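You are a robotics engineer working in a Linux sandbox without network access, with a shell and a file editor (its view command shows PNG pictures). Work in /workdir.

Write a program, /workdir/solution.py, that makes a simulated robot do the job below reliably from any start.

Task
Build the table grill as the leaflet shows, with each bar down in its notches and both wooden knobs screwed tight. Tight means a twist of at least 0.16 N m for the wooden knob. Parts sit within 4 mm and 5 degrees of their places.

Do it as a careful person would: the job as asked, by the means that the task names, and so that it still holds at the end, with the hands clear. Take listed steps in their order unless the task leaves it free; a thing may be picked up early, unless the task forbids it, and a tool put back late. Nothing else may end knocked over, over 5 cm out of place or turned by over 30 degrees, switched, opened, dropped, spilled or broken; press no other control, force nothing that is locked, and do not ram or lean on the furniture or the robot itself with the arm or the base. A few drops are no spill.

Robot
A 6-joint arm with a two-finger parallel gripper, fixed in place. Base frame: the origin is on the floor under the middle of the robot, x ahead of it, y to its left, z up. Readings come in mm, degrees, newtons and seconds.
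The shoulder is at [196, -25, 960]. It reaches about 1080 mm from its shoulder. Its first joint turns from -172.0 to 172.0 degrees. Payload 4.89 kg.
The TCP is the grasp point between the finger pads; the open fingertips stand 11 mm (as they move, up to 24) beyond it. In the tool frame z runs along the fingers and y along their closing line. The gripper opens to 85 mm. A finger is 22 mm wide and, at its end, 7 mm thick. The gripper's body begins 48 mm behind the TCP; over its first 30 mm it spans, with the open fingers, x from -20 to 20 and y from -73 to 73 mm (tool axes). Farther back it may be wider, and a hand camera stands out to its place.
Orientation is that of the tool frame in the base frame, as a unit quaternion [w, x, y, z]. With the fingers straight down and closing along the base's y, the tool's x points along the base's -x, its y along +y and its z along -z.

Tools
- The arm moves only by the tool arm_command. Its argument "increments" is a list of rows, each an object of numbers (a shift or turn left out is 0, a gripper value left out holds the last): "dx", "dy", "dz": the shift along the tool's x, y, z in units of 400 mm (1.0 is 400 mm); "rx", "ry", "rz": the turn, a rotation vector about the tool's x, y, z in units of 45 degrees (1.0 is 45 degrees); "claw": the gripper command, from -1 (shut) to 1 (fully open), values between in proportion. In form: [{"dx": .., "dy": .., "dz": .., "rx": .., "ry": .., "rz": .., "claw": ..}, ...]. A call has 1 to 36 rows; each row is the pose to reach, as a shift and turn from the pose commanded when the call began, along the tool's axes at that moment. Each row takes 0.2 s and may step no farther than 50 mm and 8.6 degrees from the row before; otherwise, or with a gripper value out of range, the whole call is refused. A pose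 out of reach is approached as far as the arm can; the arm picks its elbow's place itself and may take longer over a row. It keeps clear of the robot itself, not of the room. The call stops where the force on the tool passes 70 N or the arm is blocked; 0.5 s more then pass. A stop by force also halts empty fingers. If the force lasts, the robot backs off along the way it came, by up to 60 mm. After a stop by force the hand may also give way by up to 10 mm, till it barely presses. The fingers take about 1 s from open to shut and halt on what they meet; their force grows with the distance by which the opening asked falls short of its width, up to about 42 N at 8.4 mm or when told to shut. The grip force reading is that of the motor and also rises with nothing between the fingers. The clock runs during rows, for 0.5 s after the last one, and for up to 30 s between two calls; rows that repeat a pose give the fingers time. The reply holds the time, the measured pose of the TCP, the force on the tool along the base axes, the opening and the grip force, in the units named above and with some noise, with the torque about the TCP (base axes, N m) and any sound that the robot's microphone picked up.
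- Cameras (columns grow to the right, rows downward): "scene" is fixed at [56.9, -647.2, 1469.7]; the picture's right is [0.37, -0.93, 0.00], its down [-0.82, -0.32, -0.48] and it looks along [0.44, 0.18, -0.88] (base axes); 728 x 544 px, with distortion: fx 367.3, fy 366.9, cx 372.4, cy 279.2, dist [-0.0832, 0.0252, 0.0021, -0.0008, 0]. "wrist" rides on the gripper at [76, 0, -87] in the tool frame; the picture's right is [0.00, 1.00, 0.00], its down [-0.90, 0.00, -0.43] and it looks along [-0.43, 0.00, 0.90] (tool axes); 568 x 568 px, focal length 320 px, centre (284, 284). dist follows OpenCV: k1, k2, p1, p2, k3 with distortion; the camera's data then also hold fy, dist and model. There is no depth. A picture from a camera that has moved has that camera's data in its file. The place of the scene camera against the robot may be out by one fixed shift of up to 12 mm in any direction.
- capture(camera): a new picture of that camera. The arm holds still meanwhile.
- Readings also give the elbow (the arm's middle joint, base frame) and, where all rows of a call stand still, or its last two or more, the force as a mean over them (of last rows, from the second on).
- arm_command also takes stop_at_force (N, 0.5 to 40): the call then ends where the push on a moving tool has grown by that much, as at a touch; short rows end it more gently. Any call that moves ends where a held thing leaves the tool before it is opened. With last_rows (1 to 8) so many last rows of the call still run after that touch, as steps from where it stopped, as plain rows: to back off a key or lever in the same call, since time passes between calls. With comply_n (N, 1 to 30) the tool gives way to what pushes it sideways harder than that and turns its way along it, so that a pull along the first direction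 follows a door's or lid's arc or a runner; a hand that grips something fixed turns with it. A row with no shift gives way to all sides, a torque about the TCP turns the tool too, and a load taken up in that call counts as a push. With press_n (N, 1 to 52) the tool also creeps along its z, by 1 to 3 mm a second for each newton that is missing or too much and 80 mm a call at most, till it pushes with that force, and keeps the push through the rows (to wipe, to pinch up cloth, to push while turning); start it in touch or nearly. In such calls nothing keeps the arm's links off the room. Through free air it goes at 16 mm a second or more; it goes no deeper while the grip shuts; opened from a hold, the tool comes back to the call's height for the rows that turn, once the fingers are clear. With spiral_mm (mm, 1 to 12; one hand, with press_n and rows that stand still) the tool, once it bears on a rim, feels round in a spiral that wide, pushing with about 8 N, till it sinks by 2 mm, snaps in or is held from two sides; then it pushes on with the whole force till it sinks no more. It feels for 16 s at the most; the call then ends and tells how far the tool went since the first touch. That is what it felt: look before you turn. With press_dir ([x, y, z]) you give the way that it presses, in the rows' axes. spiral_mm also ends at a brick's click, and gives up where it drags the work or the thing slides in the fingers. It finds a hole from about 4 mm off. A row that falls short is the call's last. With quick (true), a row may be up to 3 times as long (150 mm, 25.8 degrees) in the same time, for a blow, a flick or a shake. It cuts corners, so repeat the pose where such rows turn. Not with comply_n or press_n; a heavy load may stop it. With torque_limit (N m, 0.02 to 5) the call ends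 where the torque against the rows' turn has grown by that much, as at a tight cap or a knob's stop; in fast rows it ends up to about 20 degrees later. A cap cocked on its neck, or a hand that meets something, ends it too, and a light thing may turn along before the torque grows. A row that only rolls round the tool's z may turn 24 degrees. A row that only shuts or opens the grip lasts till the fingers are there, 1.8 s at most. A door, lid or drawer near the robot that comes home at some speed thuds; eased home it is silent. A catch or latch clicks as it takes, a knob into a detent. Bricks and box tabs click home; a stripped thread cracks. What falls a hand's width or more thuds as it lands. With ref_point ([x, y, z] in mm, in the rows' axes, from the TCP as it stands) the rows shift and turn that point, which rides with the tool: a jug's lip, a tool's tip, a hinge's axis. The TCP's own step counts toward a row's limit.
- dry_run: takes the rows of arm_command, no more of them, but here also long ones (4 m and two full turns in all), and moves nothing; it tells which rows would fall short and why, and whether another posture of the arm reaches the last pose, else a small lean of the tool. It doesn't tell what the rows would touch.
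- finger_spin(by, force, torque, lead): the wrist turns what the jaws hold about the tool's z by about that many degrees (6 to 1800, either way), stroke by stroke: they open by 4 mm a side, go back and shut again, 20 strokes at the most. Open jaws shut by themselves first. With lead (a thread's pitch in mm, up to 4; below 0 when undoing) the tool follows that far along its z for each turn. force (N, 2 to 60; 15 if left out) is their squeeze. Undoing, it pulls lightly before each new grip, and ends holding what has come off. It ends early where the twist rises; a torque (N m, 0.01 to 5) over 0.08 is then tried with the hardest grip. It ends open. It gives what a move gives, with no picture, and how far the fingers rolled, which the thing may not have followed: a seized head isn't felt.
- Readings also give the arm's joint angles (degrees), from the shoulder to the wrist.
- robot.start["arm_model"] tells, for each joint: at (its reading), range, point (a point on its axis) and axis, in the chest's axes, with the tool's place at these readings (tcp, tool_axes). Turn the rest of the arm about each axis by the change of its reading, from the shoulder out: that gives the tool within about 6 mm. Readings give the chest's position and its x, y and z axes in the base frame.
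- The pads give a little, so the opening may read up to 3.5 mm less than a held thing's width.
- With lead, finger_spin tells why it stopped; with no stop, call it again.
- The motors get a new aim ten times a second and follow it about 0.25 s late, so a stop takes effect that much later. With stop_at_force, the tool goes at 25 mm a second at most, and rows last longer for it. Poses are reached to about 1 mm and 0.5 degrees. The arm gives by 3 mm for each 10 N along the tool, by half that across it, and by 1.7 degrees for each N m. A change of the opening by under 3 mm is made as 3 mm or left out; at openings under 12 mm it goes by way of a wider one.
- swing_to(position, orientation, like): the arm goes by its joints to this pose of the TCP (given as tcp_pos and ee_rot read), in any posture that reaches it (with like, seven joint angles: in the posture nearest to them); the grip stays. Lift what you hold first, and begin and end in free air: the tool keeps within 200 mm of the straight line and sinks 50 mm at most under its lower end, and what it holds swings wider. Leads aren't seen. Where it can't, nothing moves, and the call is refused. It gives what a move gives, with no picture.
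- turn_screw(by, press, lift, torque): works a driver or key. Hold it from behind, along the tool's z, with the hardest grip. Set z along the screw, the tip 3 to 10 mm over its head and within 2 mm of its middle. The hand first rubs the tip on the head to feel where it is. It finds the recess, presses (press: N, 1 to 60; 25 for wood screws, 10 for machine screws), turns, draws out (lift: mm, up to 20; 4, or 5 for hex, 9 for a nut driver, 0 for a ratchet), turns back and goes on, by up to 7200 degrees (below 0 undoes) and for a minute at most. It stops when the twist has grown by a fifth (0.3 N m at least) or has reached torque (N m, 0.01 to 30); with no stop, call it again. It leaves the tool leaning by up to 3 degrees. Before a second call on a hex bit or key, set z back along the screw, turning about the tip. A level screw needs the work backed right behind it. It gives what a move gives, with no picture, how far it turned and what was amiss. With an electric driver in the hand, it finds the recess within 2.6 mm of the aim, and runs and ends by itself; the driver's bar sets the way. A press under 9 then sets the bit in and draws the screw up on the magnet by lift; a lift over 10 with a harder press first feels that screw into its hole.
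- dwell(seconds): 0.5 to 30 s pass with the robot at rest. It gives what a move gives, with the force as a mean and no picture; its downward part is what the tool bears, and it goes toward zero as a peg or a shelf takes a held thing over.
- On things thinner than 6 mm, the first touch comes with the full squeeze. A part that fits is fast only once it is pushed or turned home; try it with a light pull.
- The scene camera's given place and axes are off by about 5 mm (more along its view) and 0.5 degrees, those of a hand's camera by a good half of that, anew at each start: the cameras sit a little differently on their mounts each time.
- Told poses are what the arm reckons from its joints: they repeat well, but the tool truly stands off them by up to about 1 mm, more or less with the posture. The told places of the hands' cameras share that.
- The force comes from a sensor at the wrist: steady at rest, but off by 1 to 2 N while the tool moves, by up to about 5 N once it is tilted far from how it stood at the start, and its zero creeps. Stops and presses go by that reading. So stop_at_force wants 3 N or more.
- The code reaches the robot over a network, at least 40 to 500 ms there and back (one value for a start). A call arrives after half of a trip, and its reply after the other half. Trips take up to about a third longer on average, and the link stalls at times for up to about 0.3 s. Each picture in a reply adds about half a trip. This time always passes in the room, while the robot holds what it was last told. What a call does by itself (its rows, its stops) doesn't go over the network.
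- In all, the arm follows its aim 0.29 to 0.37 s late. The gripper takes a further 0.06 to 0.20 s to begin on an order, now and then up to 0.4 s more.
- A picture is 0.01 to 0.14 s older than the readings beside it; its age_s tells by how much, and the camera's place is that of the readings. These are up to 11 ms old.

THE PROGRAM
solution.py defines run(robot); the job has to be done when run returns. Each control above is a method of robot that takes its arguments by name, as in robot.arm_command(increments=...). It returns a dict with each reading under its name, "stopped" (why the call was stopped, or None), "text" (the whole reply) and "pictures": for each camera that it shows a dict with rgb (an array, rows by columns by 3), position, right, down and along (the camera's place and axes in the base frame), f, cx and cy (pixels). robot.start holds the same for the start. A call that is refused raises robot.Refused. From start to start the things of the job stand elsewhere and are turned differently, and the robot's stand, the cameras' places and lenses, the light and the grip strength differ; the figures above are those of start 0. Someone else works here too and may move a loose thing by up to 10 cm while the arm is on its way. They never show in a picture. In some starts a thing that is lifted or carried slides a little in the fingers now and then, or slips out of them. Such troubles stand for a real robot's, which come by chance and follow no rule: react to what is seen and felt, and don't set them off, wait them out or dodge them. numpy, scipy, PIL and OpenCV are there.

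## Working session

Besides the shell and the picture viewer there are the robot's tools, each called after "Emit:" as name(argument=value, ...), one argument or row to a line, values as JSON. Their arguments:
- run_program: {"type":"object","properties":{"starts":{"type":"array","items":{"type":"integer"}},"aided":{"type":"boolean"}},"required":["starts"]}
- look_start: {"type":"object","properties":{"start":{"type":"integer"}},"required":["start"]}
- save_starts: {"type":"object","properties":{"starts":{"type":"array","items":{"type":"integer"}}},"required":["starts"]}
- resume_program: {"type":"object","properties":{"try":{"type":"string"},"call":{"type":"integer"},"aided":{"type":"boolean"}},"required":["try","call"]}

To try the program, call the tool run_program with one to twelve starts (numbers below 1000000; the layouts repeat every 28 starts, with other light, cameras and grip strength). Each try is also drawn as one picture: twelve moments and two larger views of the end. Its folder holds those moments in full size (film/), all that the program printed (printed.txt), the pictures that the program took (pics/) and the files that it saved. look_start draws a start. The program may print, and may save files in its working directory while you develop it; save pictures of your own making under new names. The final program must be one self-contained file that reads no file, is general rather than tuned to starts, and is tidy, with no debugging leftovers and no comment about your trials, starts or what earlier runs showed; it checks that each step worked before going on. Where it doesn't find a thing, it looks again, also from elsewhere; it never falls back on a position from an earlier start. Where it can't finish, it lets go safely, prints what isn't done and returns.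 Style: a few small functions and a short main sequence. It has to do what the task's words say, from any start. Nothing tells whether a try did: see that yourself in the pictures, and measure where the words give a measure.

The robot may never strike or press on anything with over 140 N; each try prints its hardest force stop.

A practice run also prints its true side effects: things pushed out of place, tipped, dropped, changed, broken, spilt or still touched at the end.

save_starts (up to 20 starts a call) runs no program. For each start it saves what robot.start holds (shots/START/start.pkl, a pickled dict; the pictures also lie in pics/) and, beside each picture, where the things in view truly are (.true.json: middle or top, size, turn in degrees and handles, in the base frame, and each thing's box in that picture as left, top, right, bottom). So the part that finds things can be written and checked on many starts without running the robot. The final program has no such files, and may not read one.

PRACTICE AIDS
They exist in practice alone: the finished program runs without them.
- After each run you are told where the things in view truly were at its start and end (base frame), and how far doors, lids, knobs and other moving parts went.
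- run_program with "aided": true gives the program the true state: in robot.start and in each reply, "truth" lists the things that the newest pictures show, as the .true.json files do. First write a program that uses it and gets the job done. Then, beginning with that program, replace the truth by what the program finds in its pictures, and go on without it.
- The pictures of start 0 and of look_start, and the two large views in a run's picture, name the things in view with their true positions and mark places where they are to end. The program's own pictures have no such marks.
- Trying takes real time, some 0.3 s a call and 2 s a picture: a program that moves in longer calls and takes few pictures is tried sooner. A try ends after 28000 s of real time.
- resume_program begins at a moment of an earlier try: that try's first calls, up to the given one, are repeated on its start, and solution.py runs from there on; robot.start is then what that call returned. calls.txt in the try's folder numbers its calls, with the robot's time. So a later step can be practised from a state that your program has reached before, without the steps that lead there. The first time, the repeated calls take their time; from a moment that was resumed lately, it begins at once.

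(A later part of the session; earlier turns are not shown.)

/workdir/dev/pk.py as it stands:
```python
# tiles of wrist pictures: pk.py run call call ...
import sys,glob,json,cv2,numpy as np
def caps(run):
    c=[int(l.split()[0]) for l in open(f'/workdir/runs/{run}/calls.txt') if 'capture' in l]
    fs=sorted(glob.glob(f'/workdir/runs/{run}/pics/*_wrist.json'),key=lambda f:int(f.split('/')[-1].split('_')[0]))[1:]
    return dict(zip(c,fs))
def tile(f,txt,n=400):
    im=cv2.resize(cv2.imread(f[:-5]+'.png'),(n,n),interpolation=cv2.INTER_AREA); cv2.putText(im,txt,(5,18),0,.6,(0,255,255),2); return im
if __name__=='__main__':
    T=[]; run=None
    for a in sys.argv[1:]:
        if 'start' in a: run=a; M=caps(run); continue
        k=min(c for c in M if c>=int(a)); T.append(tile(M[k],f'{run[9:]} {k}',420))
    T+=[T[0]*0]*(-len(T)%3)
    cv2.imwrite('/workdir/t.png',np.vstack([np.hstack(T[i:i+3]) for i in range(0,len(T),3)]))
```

View /workdir/t_1068.png

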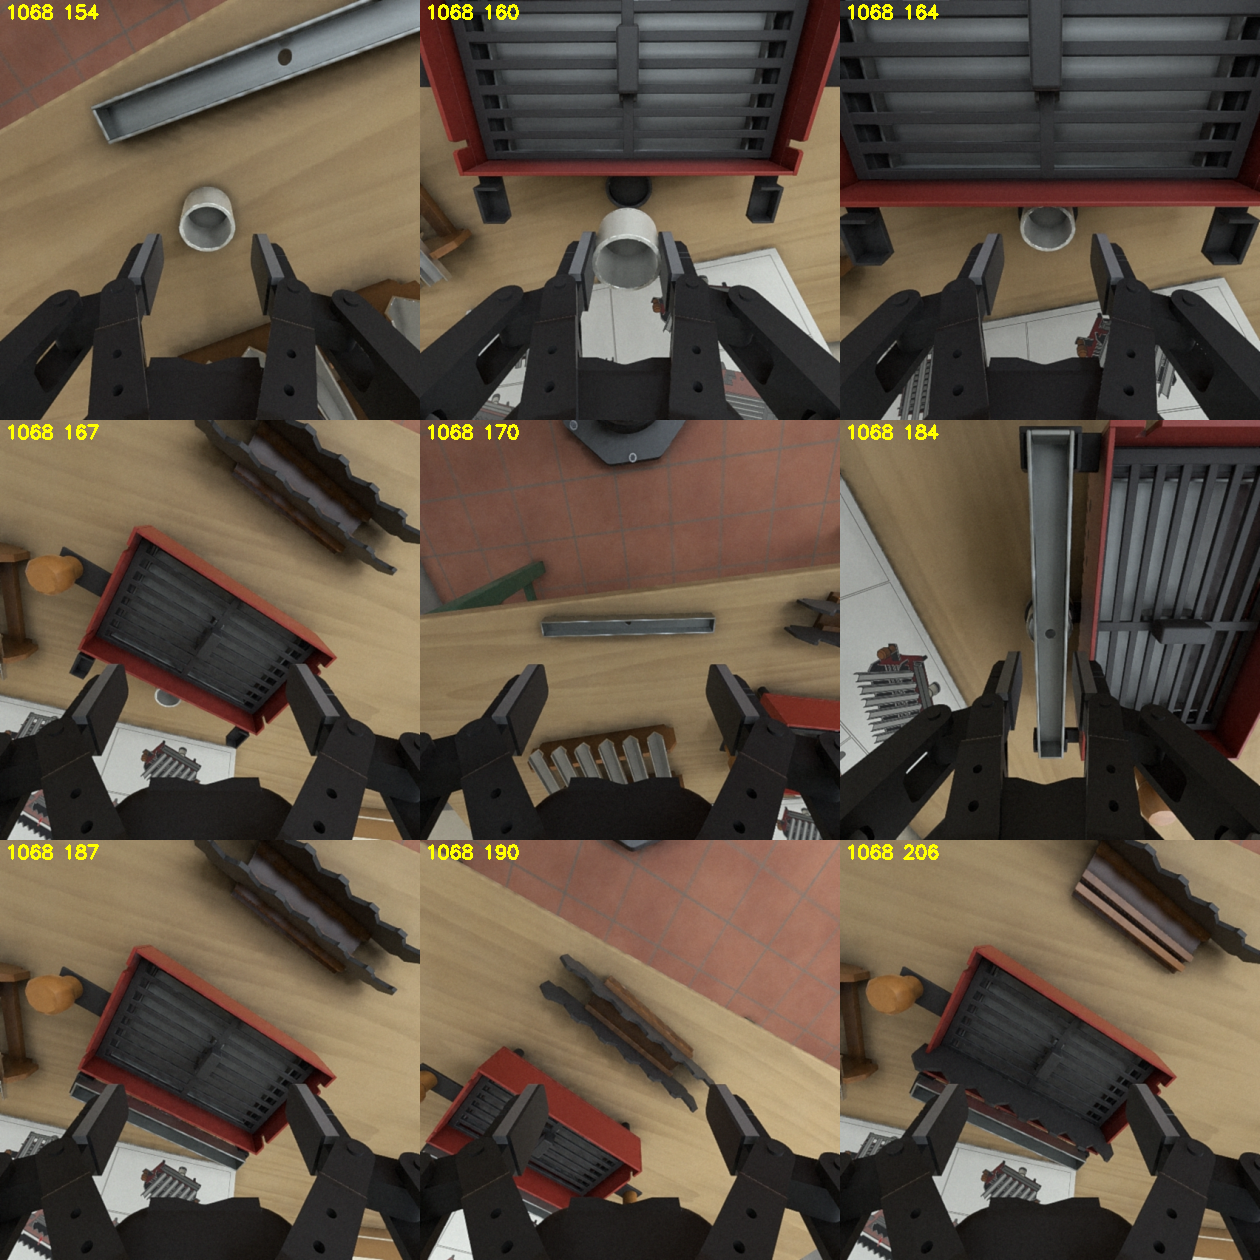

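View /workdir/t_1075.png

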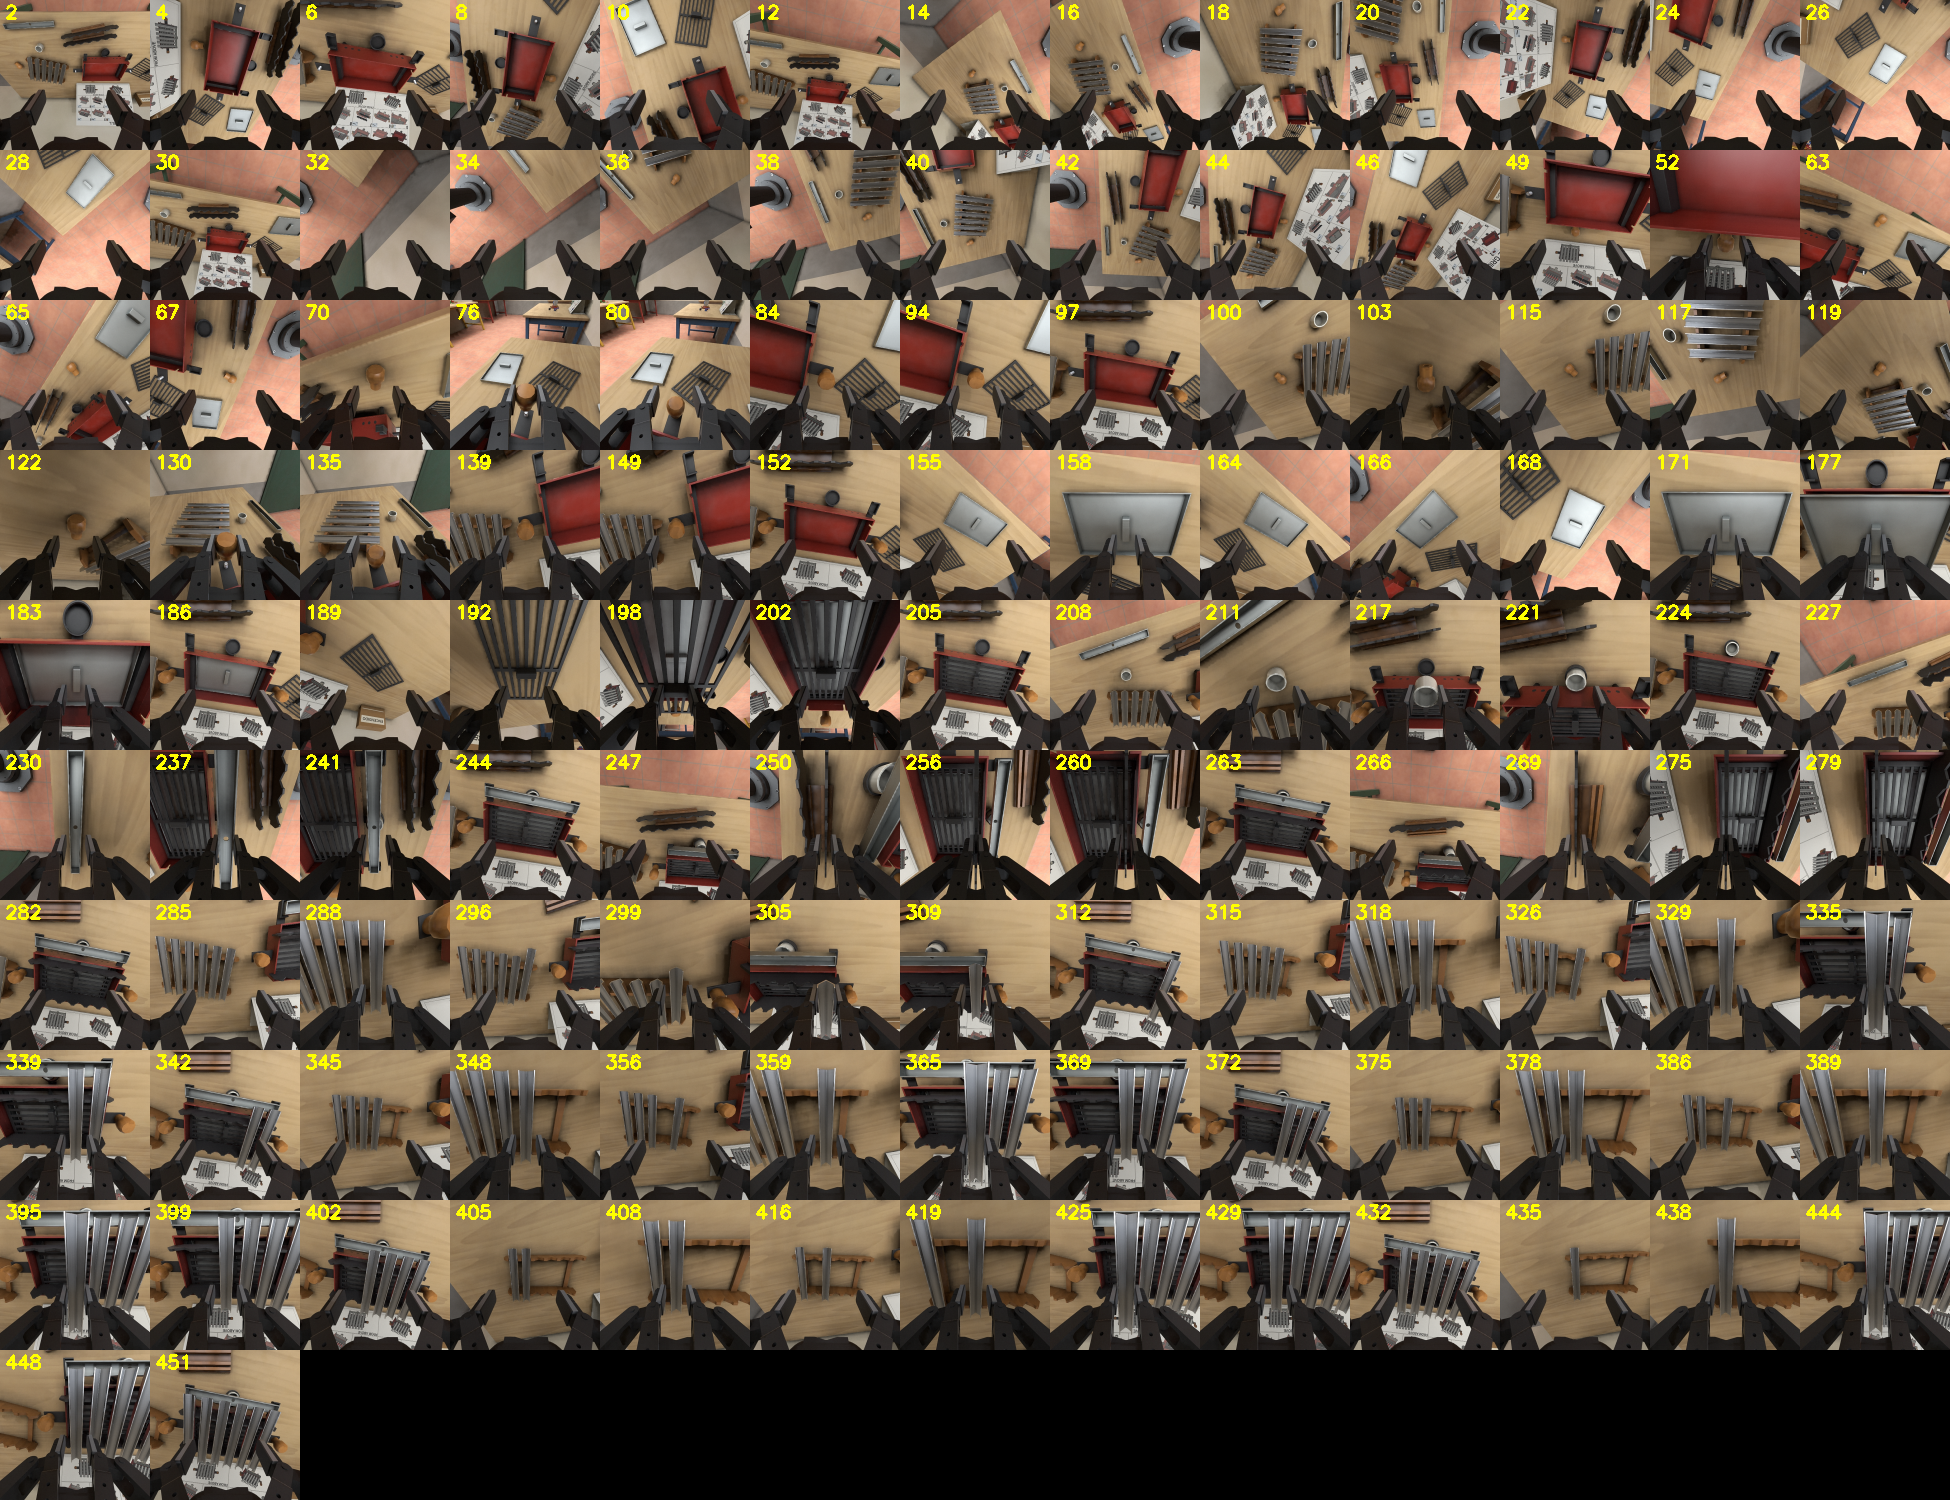

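View /workdir/t_1076.png

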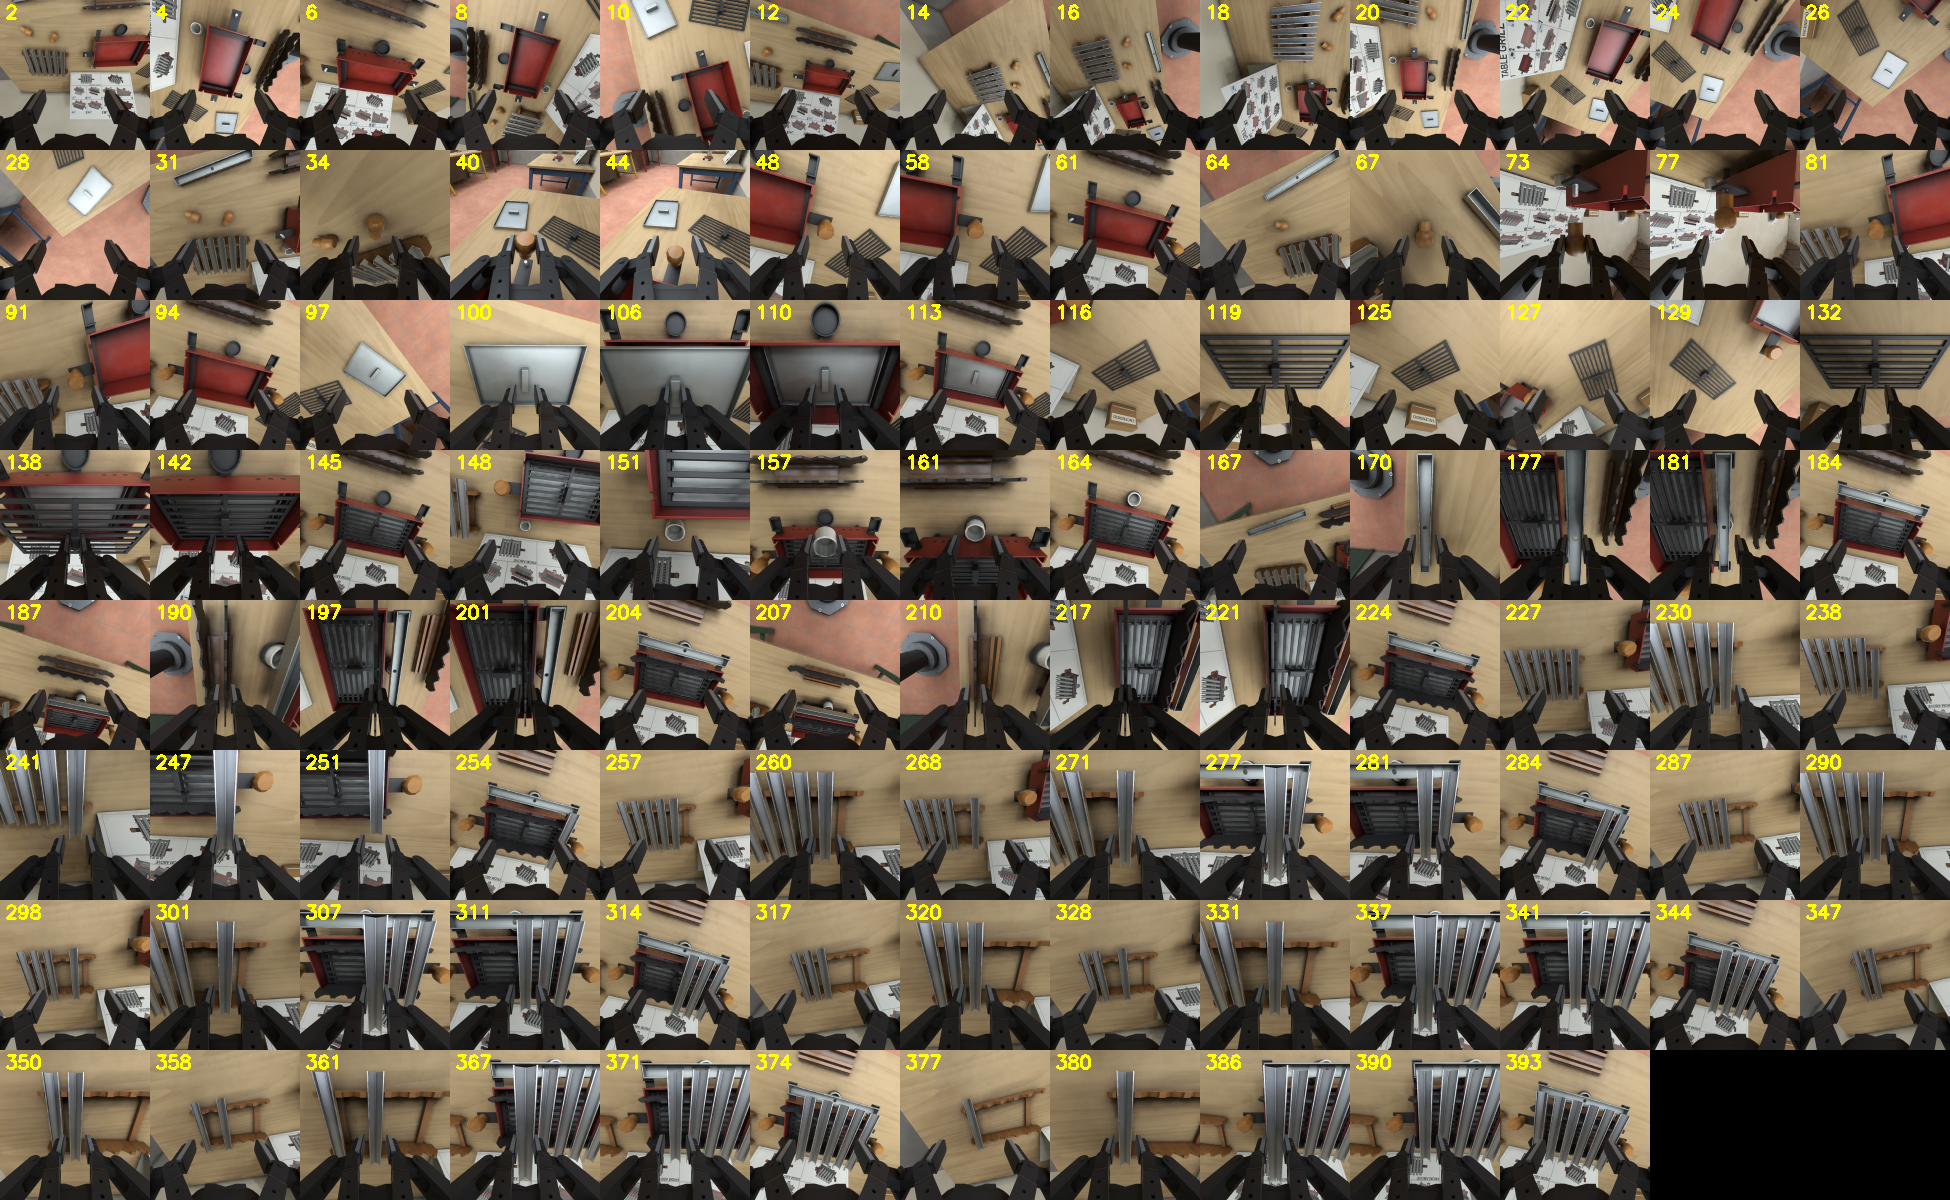

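```bash
cd /workdir && python - <<'E'
import sys; sys.path.insert(0,'dev')
from pk import *
T=[]
for s in range(1068,1078):
    run=f'088_start{s}'
    M=caps(run); k=max(M); T.append(tile(M[k],f'{s} {k}',480))
T+=[T[0]*0]*(-len(T)%4)
cv2.imwrite('t_end.png',np.vstack([np.hstack(T[i:i+4]) for i in range(0,len(T),4)]))
E
for d in runs/088_*; do cmp $d/solution.py solution.py || echo differs $d; done; grep -n "0\.25\|TIGHT" solution.py | head
```

```text
354:TINTS = {"firebox": (0.6, -0.17), "knob": (0.2, 0.25)}
466:    offset = steps[2:-2] + 0.25 * (a - c) / np.minimum(a - 2 * b + c, -1e-6)
1165:TWIST = 0.25
```

View /workdir/t_end.png

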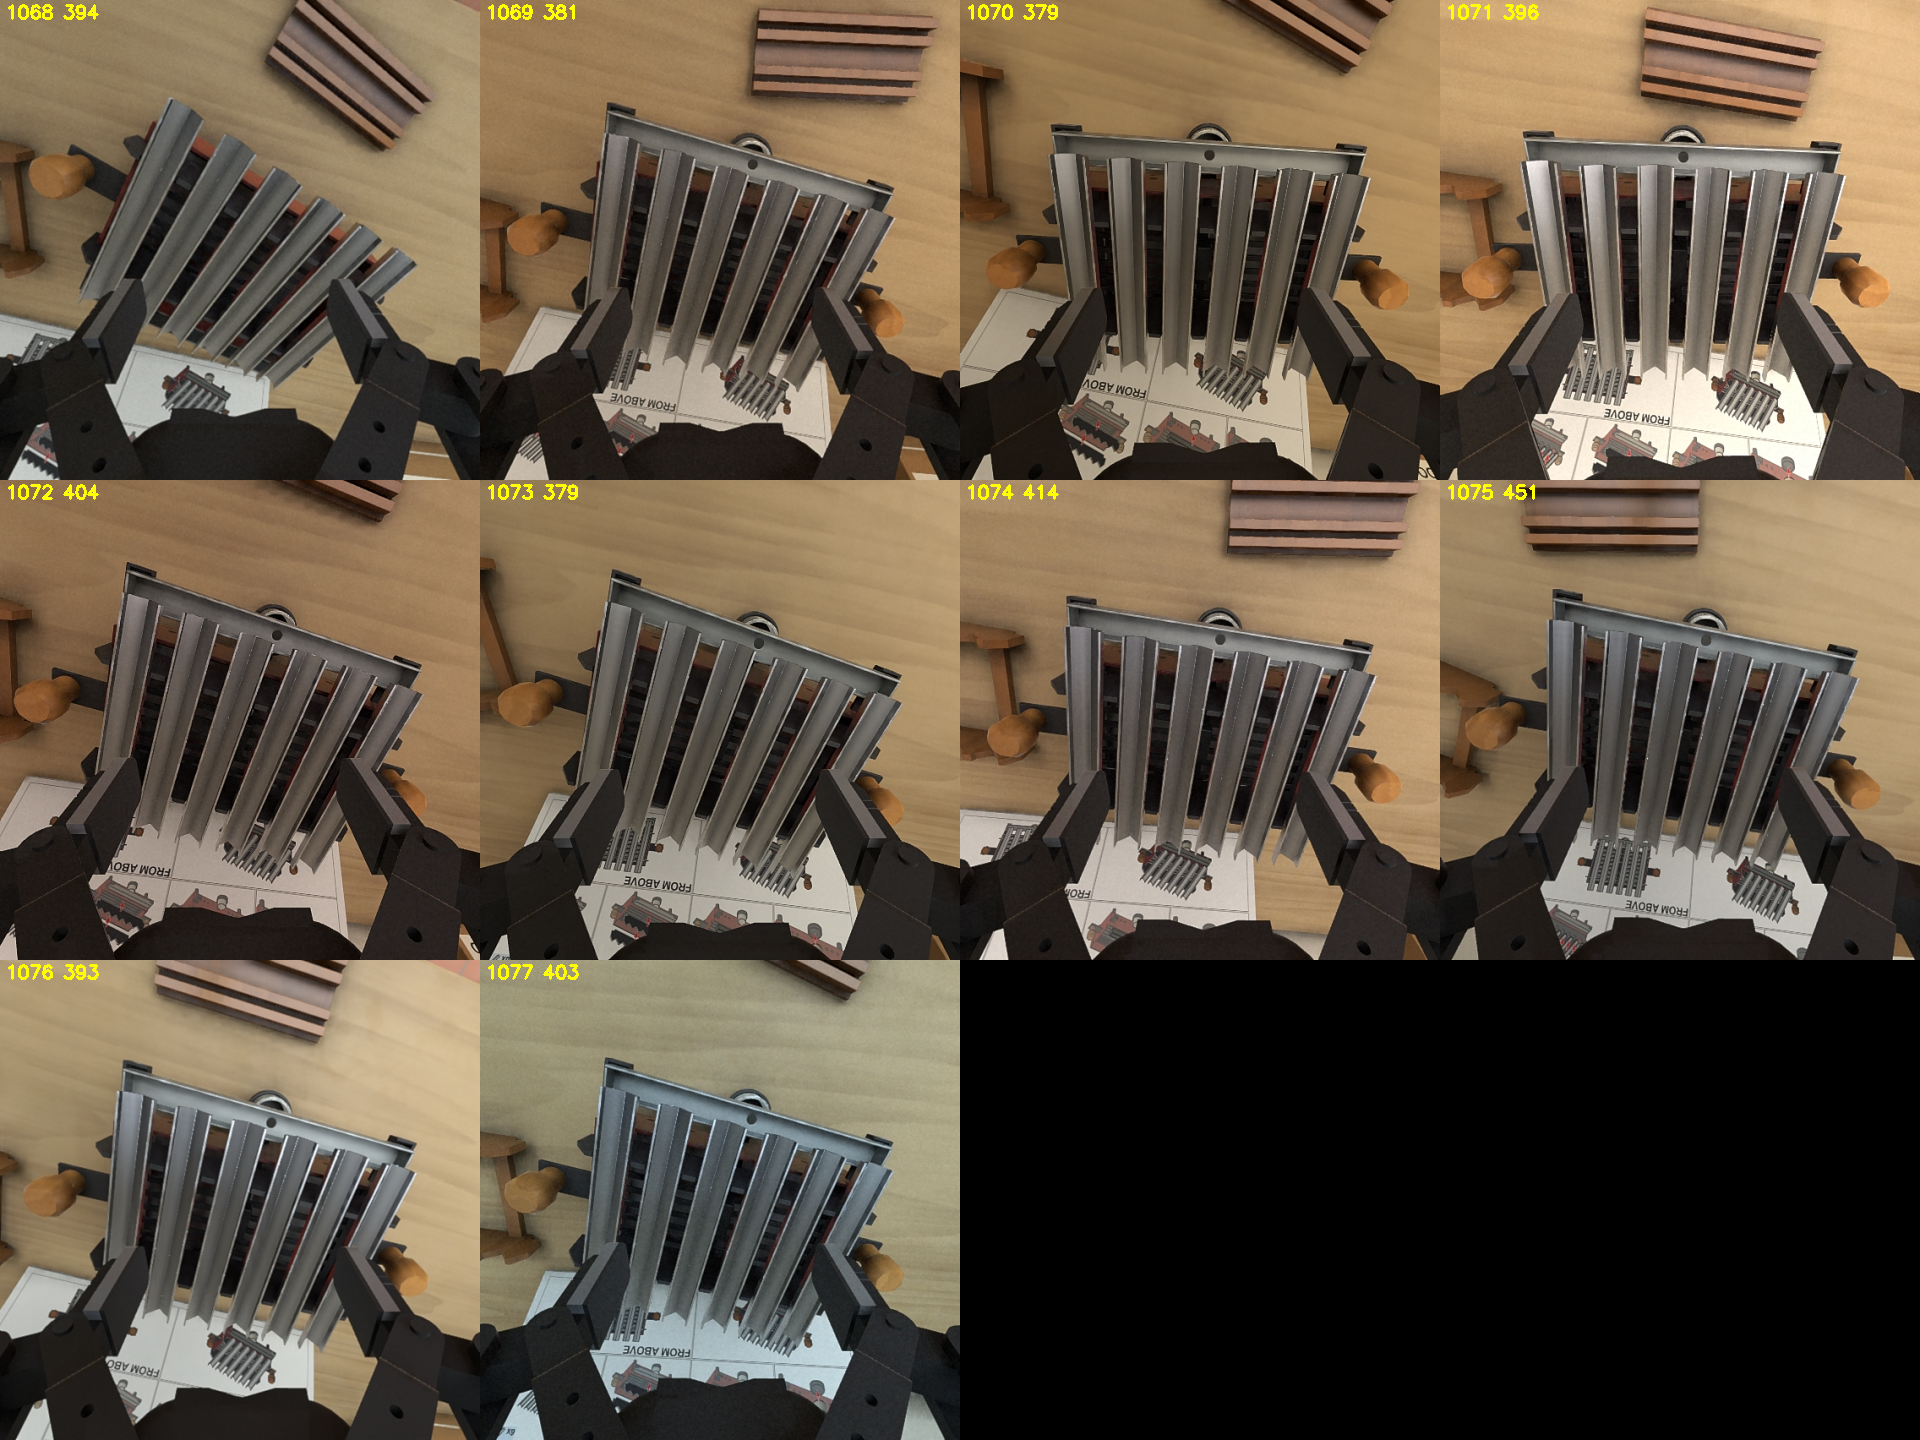

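```bash
cd /workdir && python - <<'E'
import cv2,numpy as np
T=[]
for s in range(1069,1078):
    im=cv2.imread(f'runs/088_start{s}/film.png')[600:,:]
    L=im[:,52:588]
    m=(L[...,2]>200)&(L[...,1]>200)&(L[...,0]<70)
    ys,xs=np.nonzero(m)
    c=L[max(ys.min()-8,0):ys.max()+8,max(xs.min()-8,0):xs.max()+8]
    c=cv2.resize(c,None,fx=2.4,fy=2.4,interpolation=cv2.INTER_CUBIC)
    cv2.putText(c,str(s),(5,22),0,.8,(255,255,255),2); T.append(c)
for j in range(3):
    G=T[3*j:3*j+3]; w=max(g.shape[1] for g in G)
    cv2.imwrite(f't_lab{j}.png',np.vstack([np.pad(g,((0,4),(0,w-g.shape[1]),(0,0))) for g in G]))
E
grep -n "^STEPS" -B12 -A10 solution.py; grep -n "^SEATS" -A14 solution.py
```

```text
598-            for at in sorted(peaks, key=lambda at: -best[at])]
599-
600-# ---------------------------------------------------------------- grasps
601-
602-ROUND, FLAT, LONG = ("knob", "drip cup"), ("ash pan", "coal grate"), ("gutter", "comb", "bar")
603-LIFT = 38
604-SHALLOW = 100
605-SCOOP = 30
606-THREAD = 8
607-NOTCHES = (-95, -57, -19, 19, 57, 95)
608-LEANS = (0, 10, -10, 20, -20, -30, 30, -38, 38, -42, 42, -45, -48, -52, -56)
609-SLOPE = np.degrees(np.arctan2(74.4 - 69, 100))
610:STEPS = [
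611-    *(("knob", frame((x, 0, 66))) for x in (-157.8, 157.8)),
612-    ("ash pan", frame((0, 0, 32))),
613-    ("coal grate", frame((0, 0, 53))),
614-    ("drip cup", frame((0, -97.2, 28))),
615-    ("gutter", frame((0, -97, 68))),
616-    ("comb", frame((0, -50, 59))),
617-    ("comb", frame((0, 50, 64.4))),
618-    *(("bar", frame((x, 0, 92), roll=SLOPE)) for x in NOTCHES),
619-]
620-
```

View /workdir/t_lab0.png

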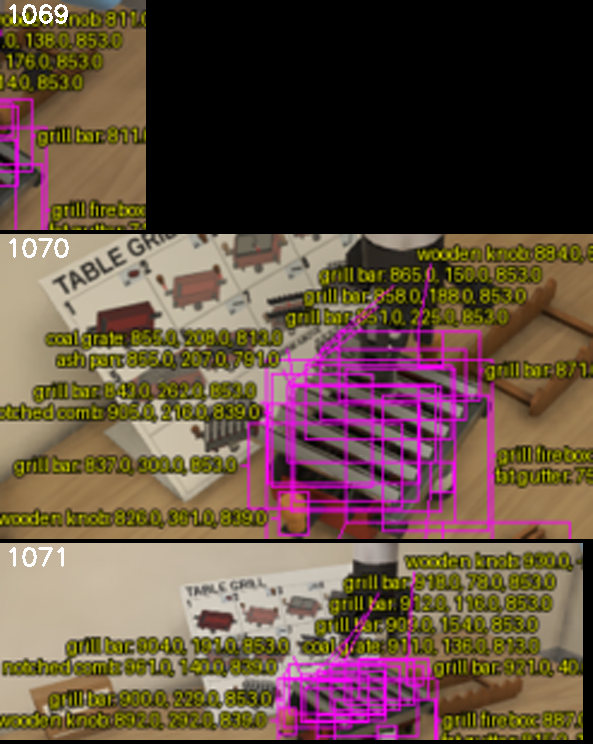

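View /workdir/t_lab1.png

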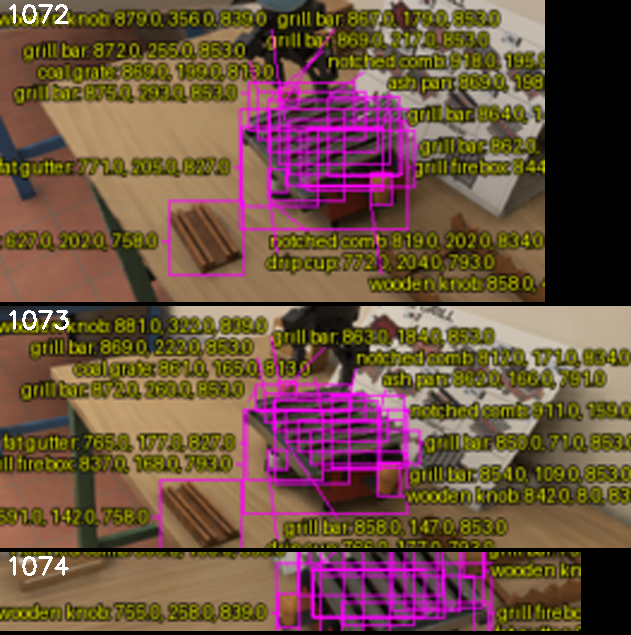

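View /workdir/t_lab2.png

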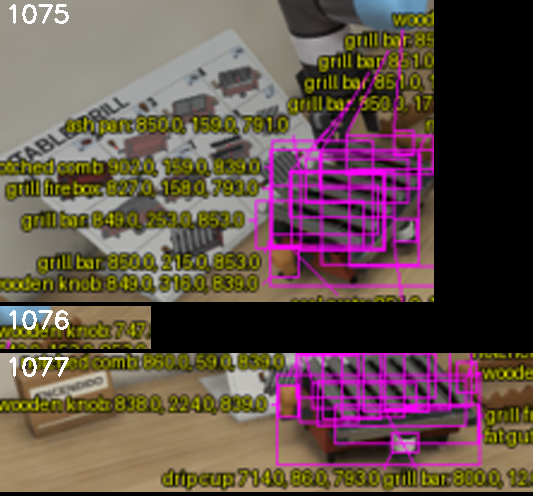

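```bash
cd /workdir && python - <<'E'
import cv2,numpy as np
T=[]
for s in range(1069,1078):
    c=cv2.imread(f'runs/088_start{s}/film.png')[690:960,52:588]
    c=cv2.resize(c,None,fx=2.4,fy=2.4,interpolation=cv2.INTER_CUBIC)
    cv2.putText(c,str(s),(5,22),0,.8,(255,255,255),2); T.append(c)
for j in range(3):
    cv2.imwrite(f't_lab{j}.png',np.vstack(T[3*j:3*j+3]))
E
```

```text
(no output)
```

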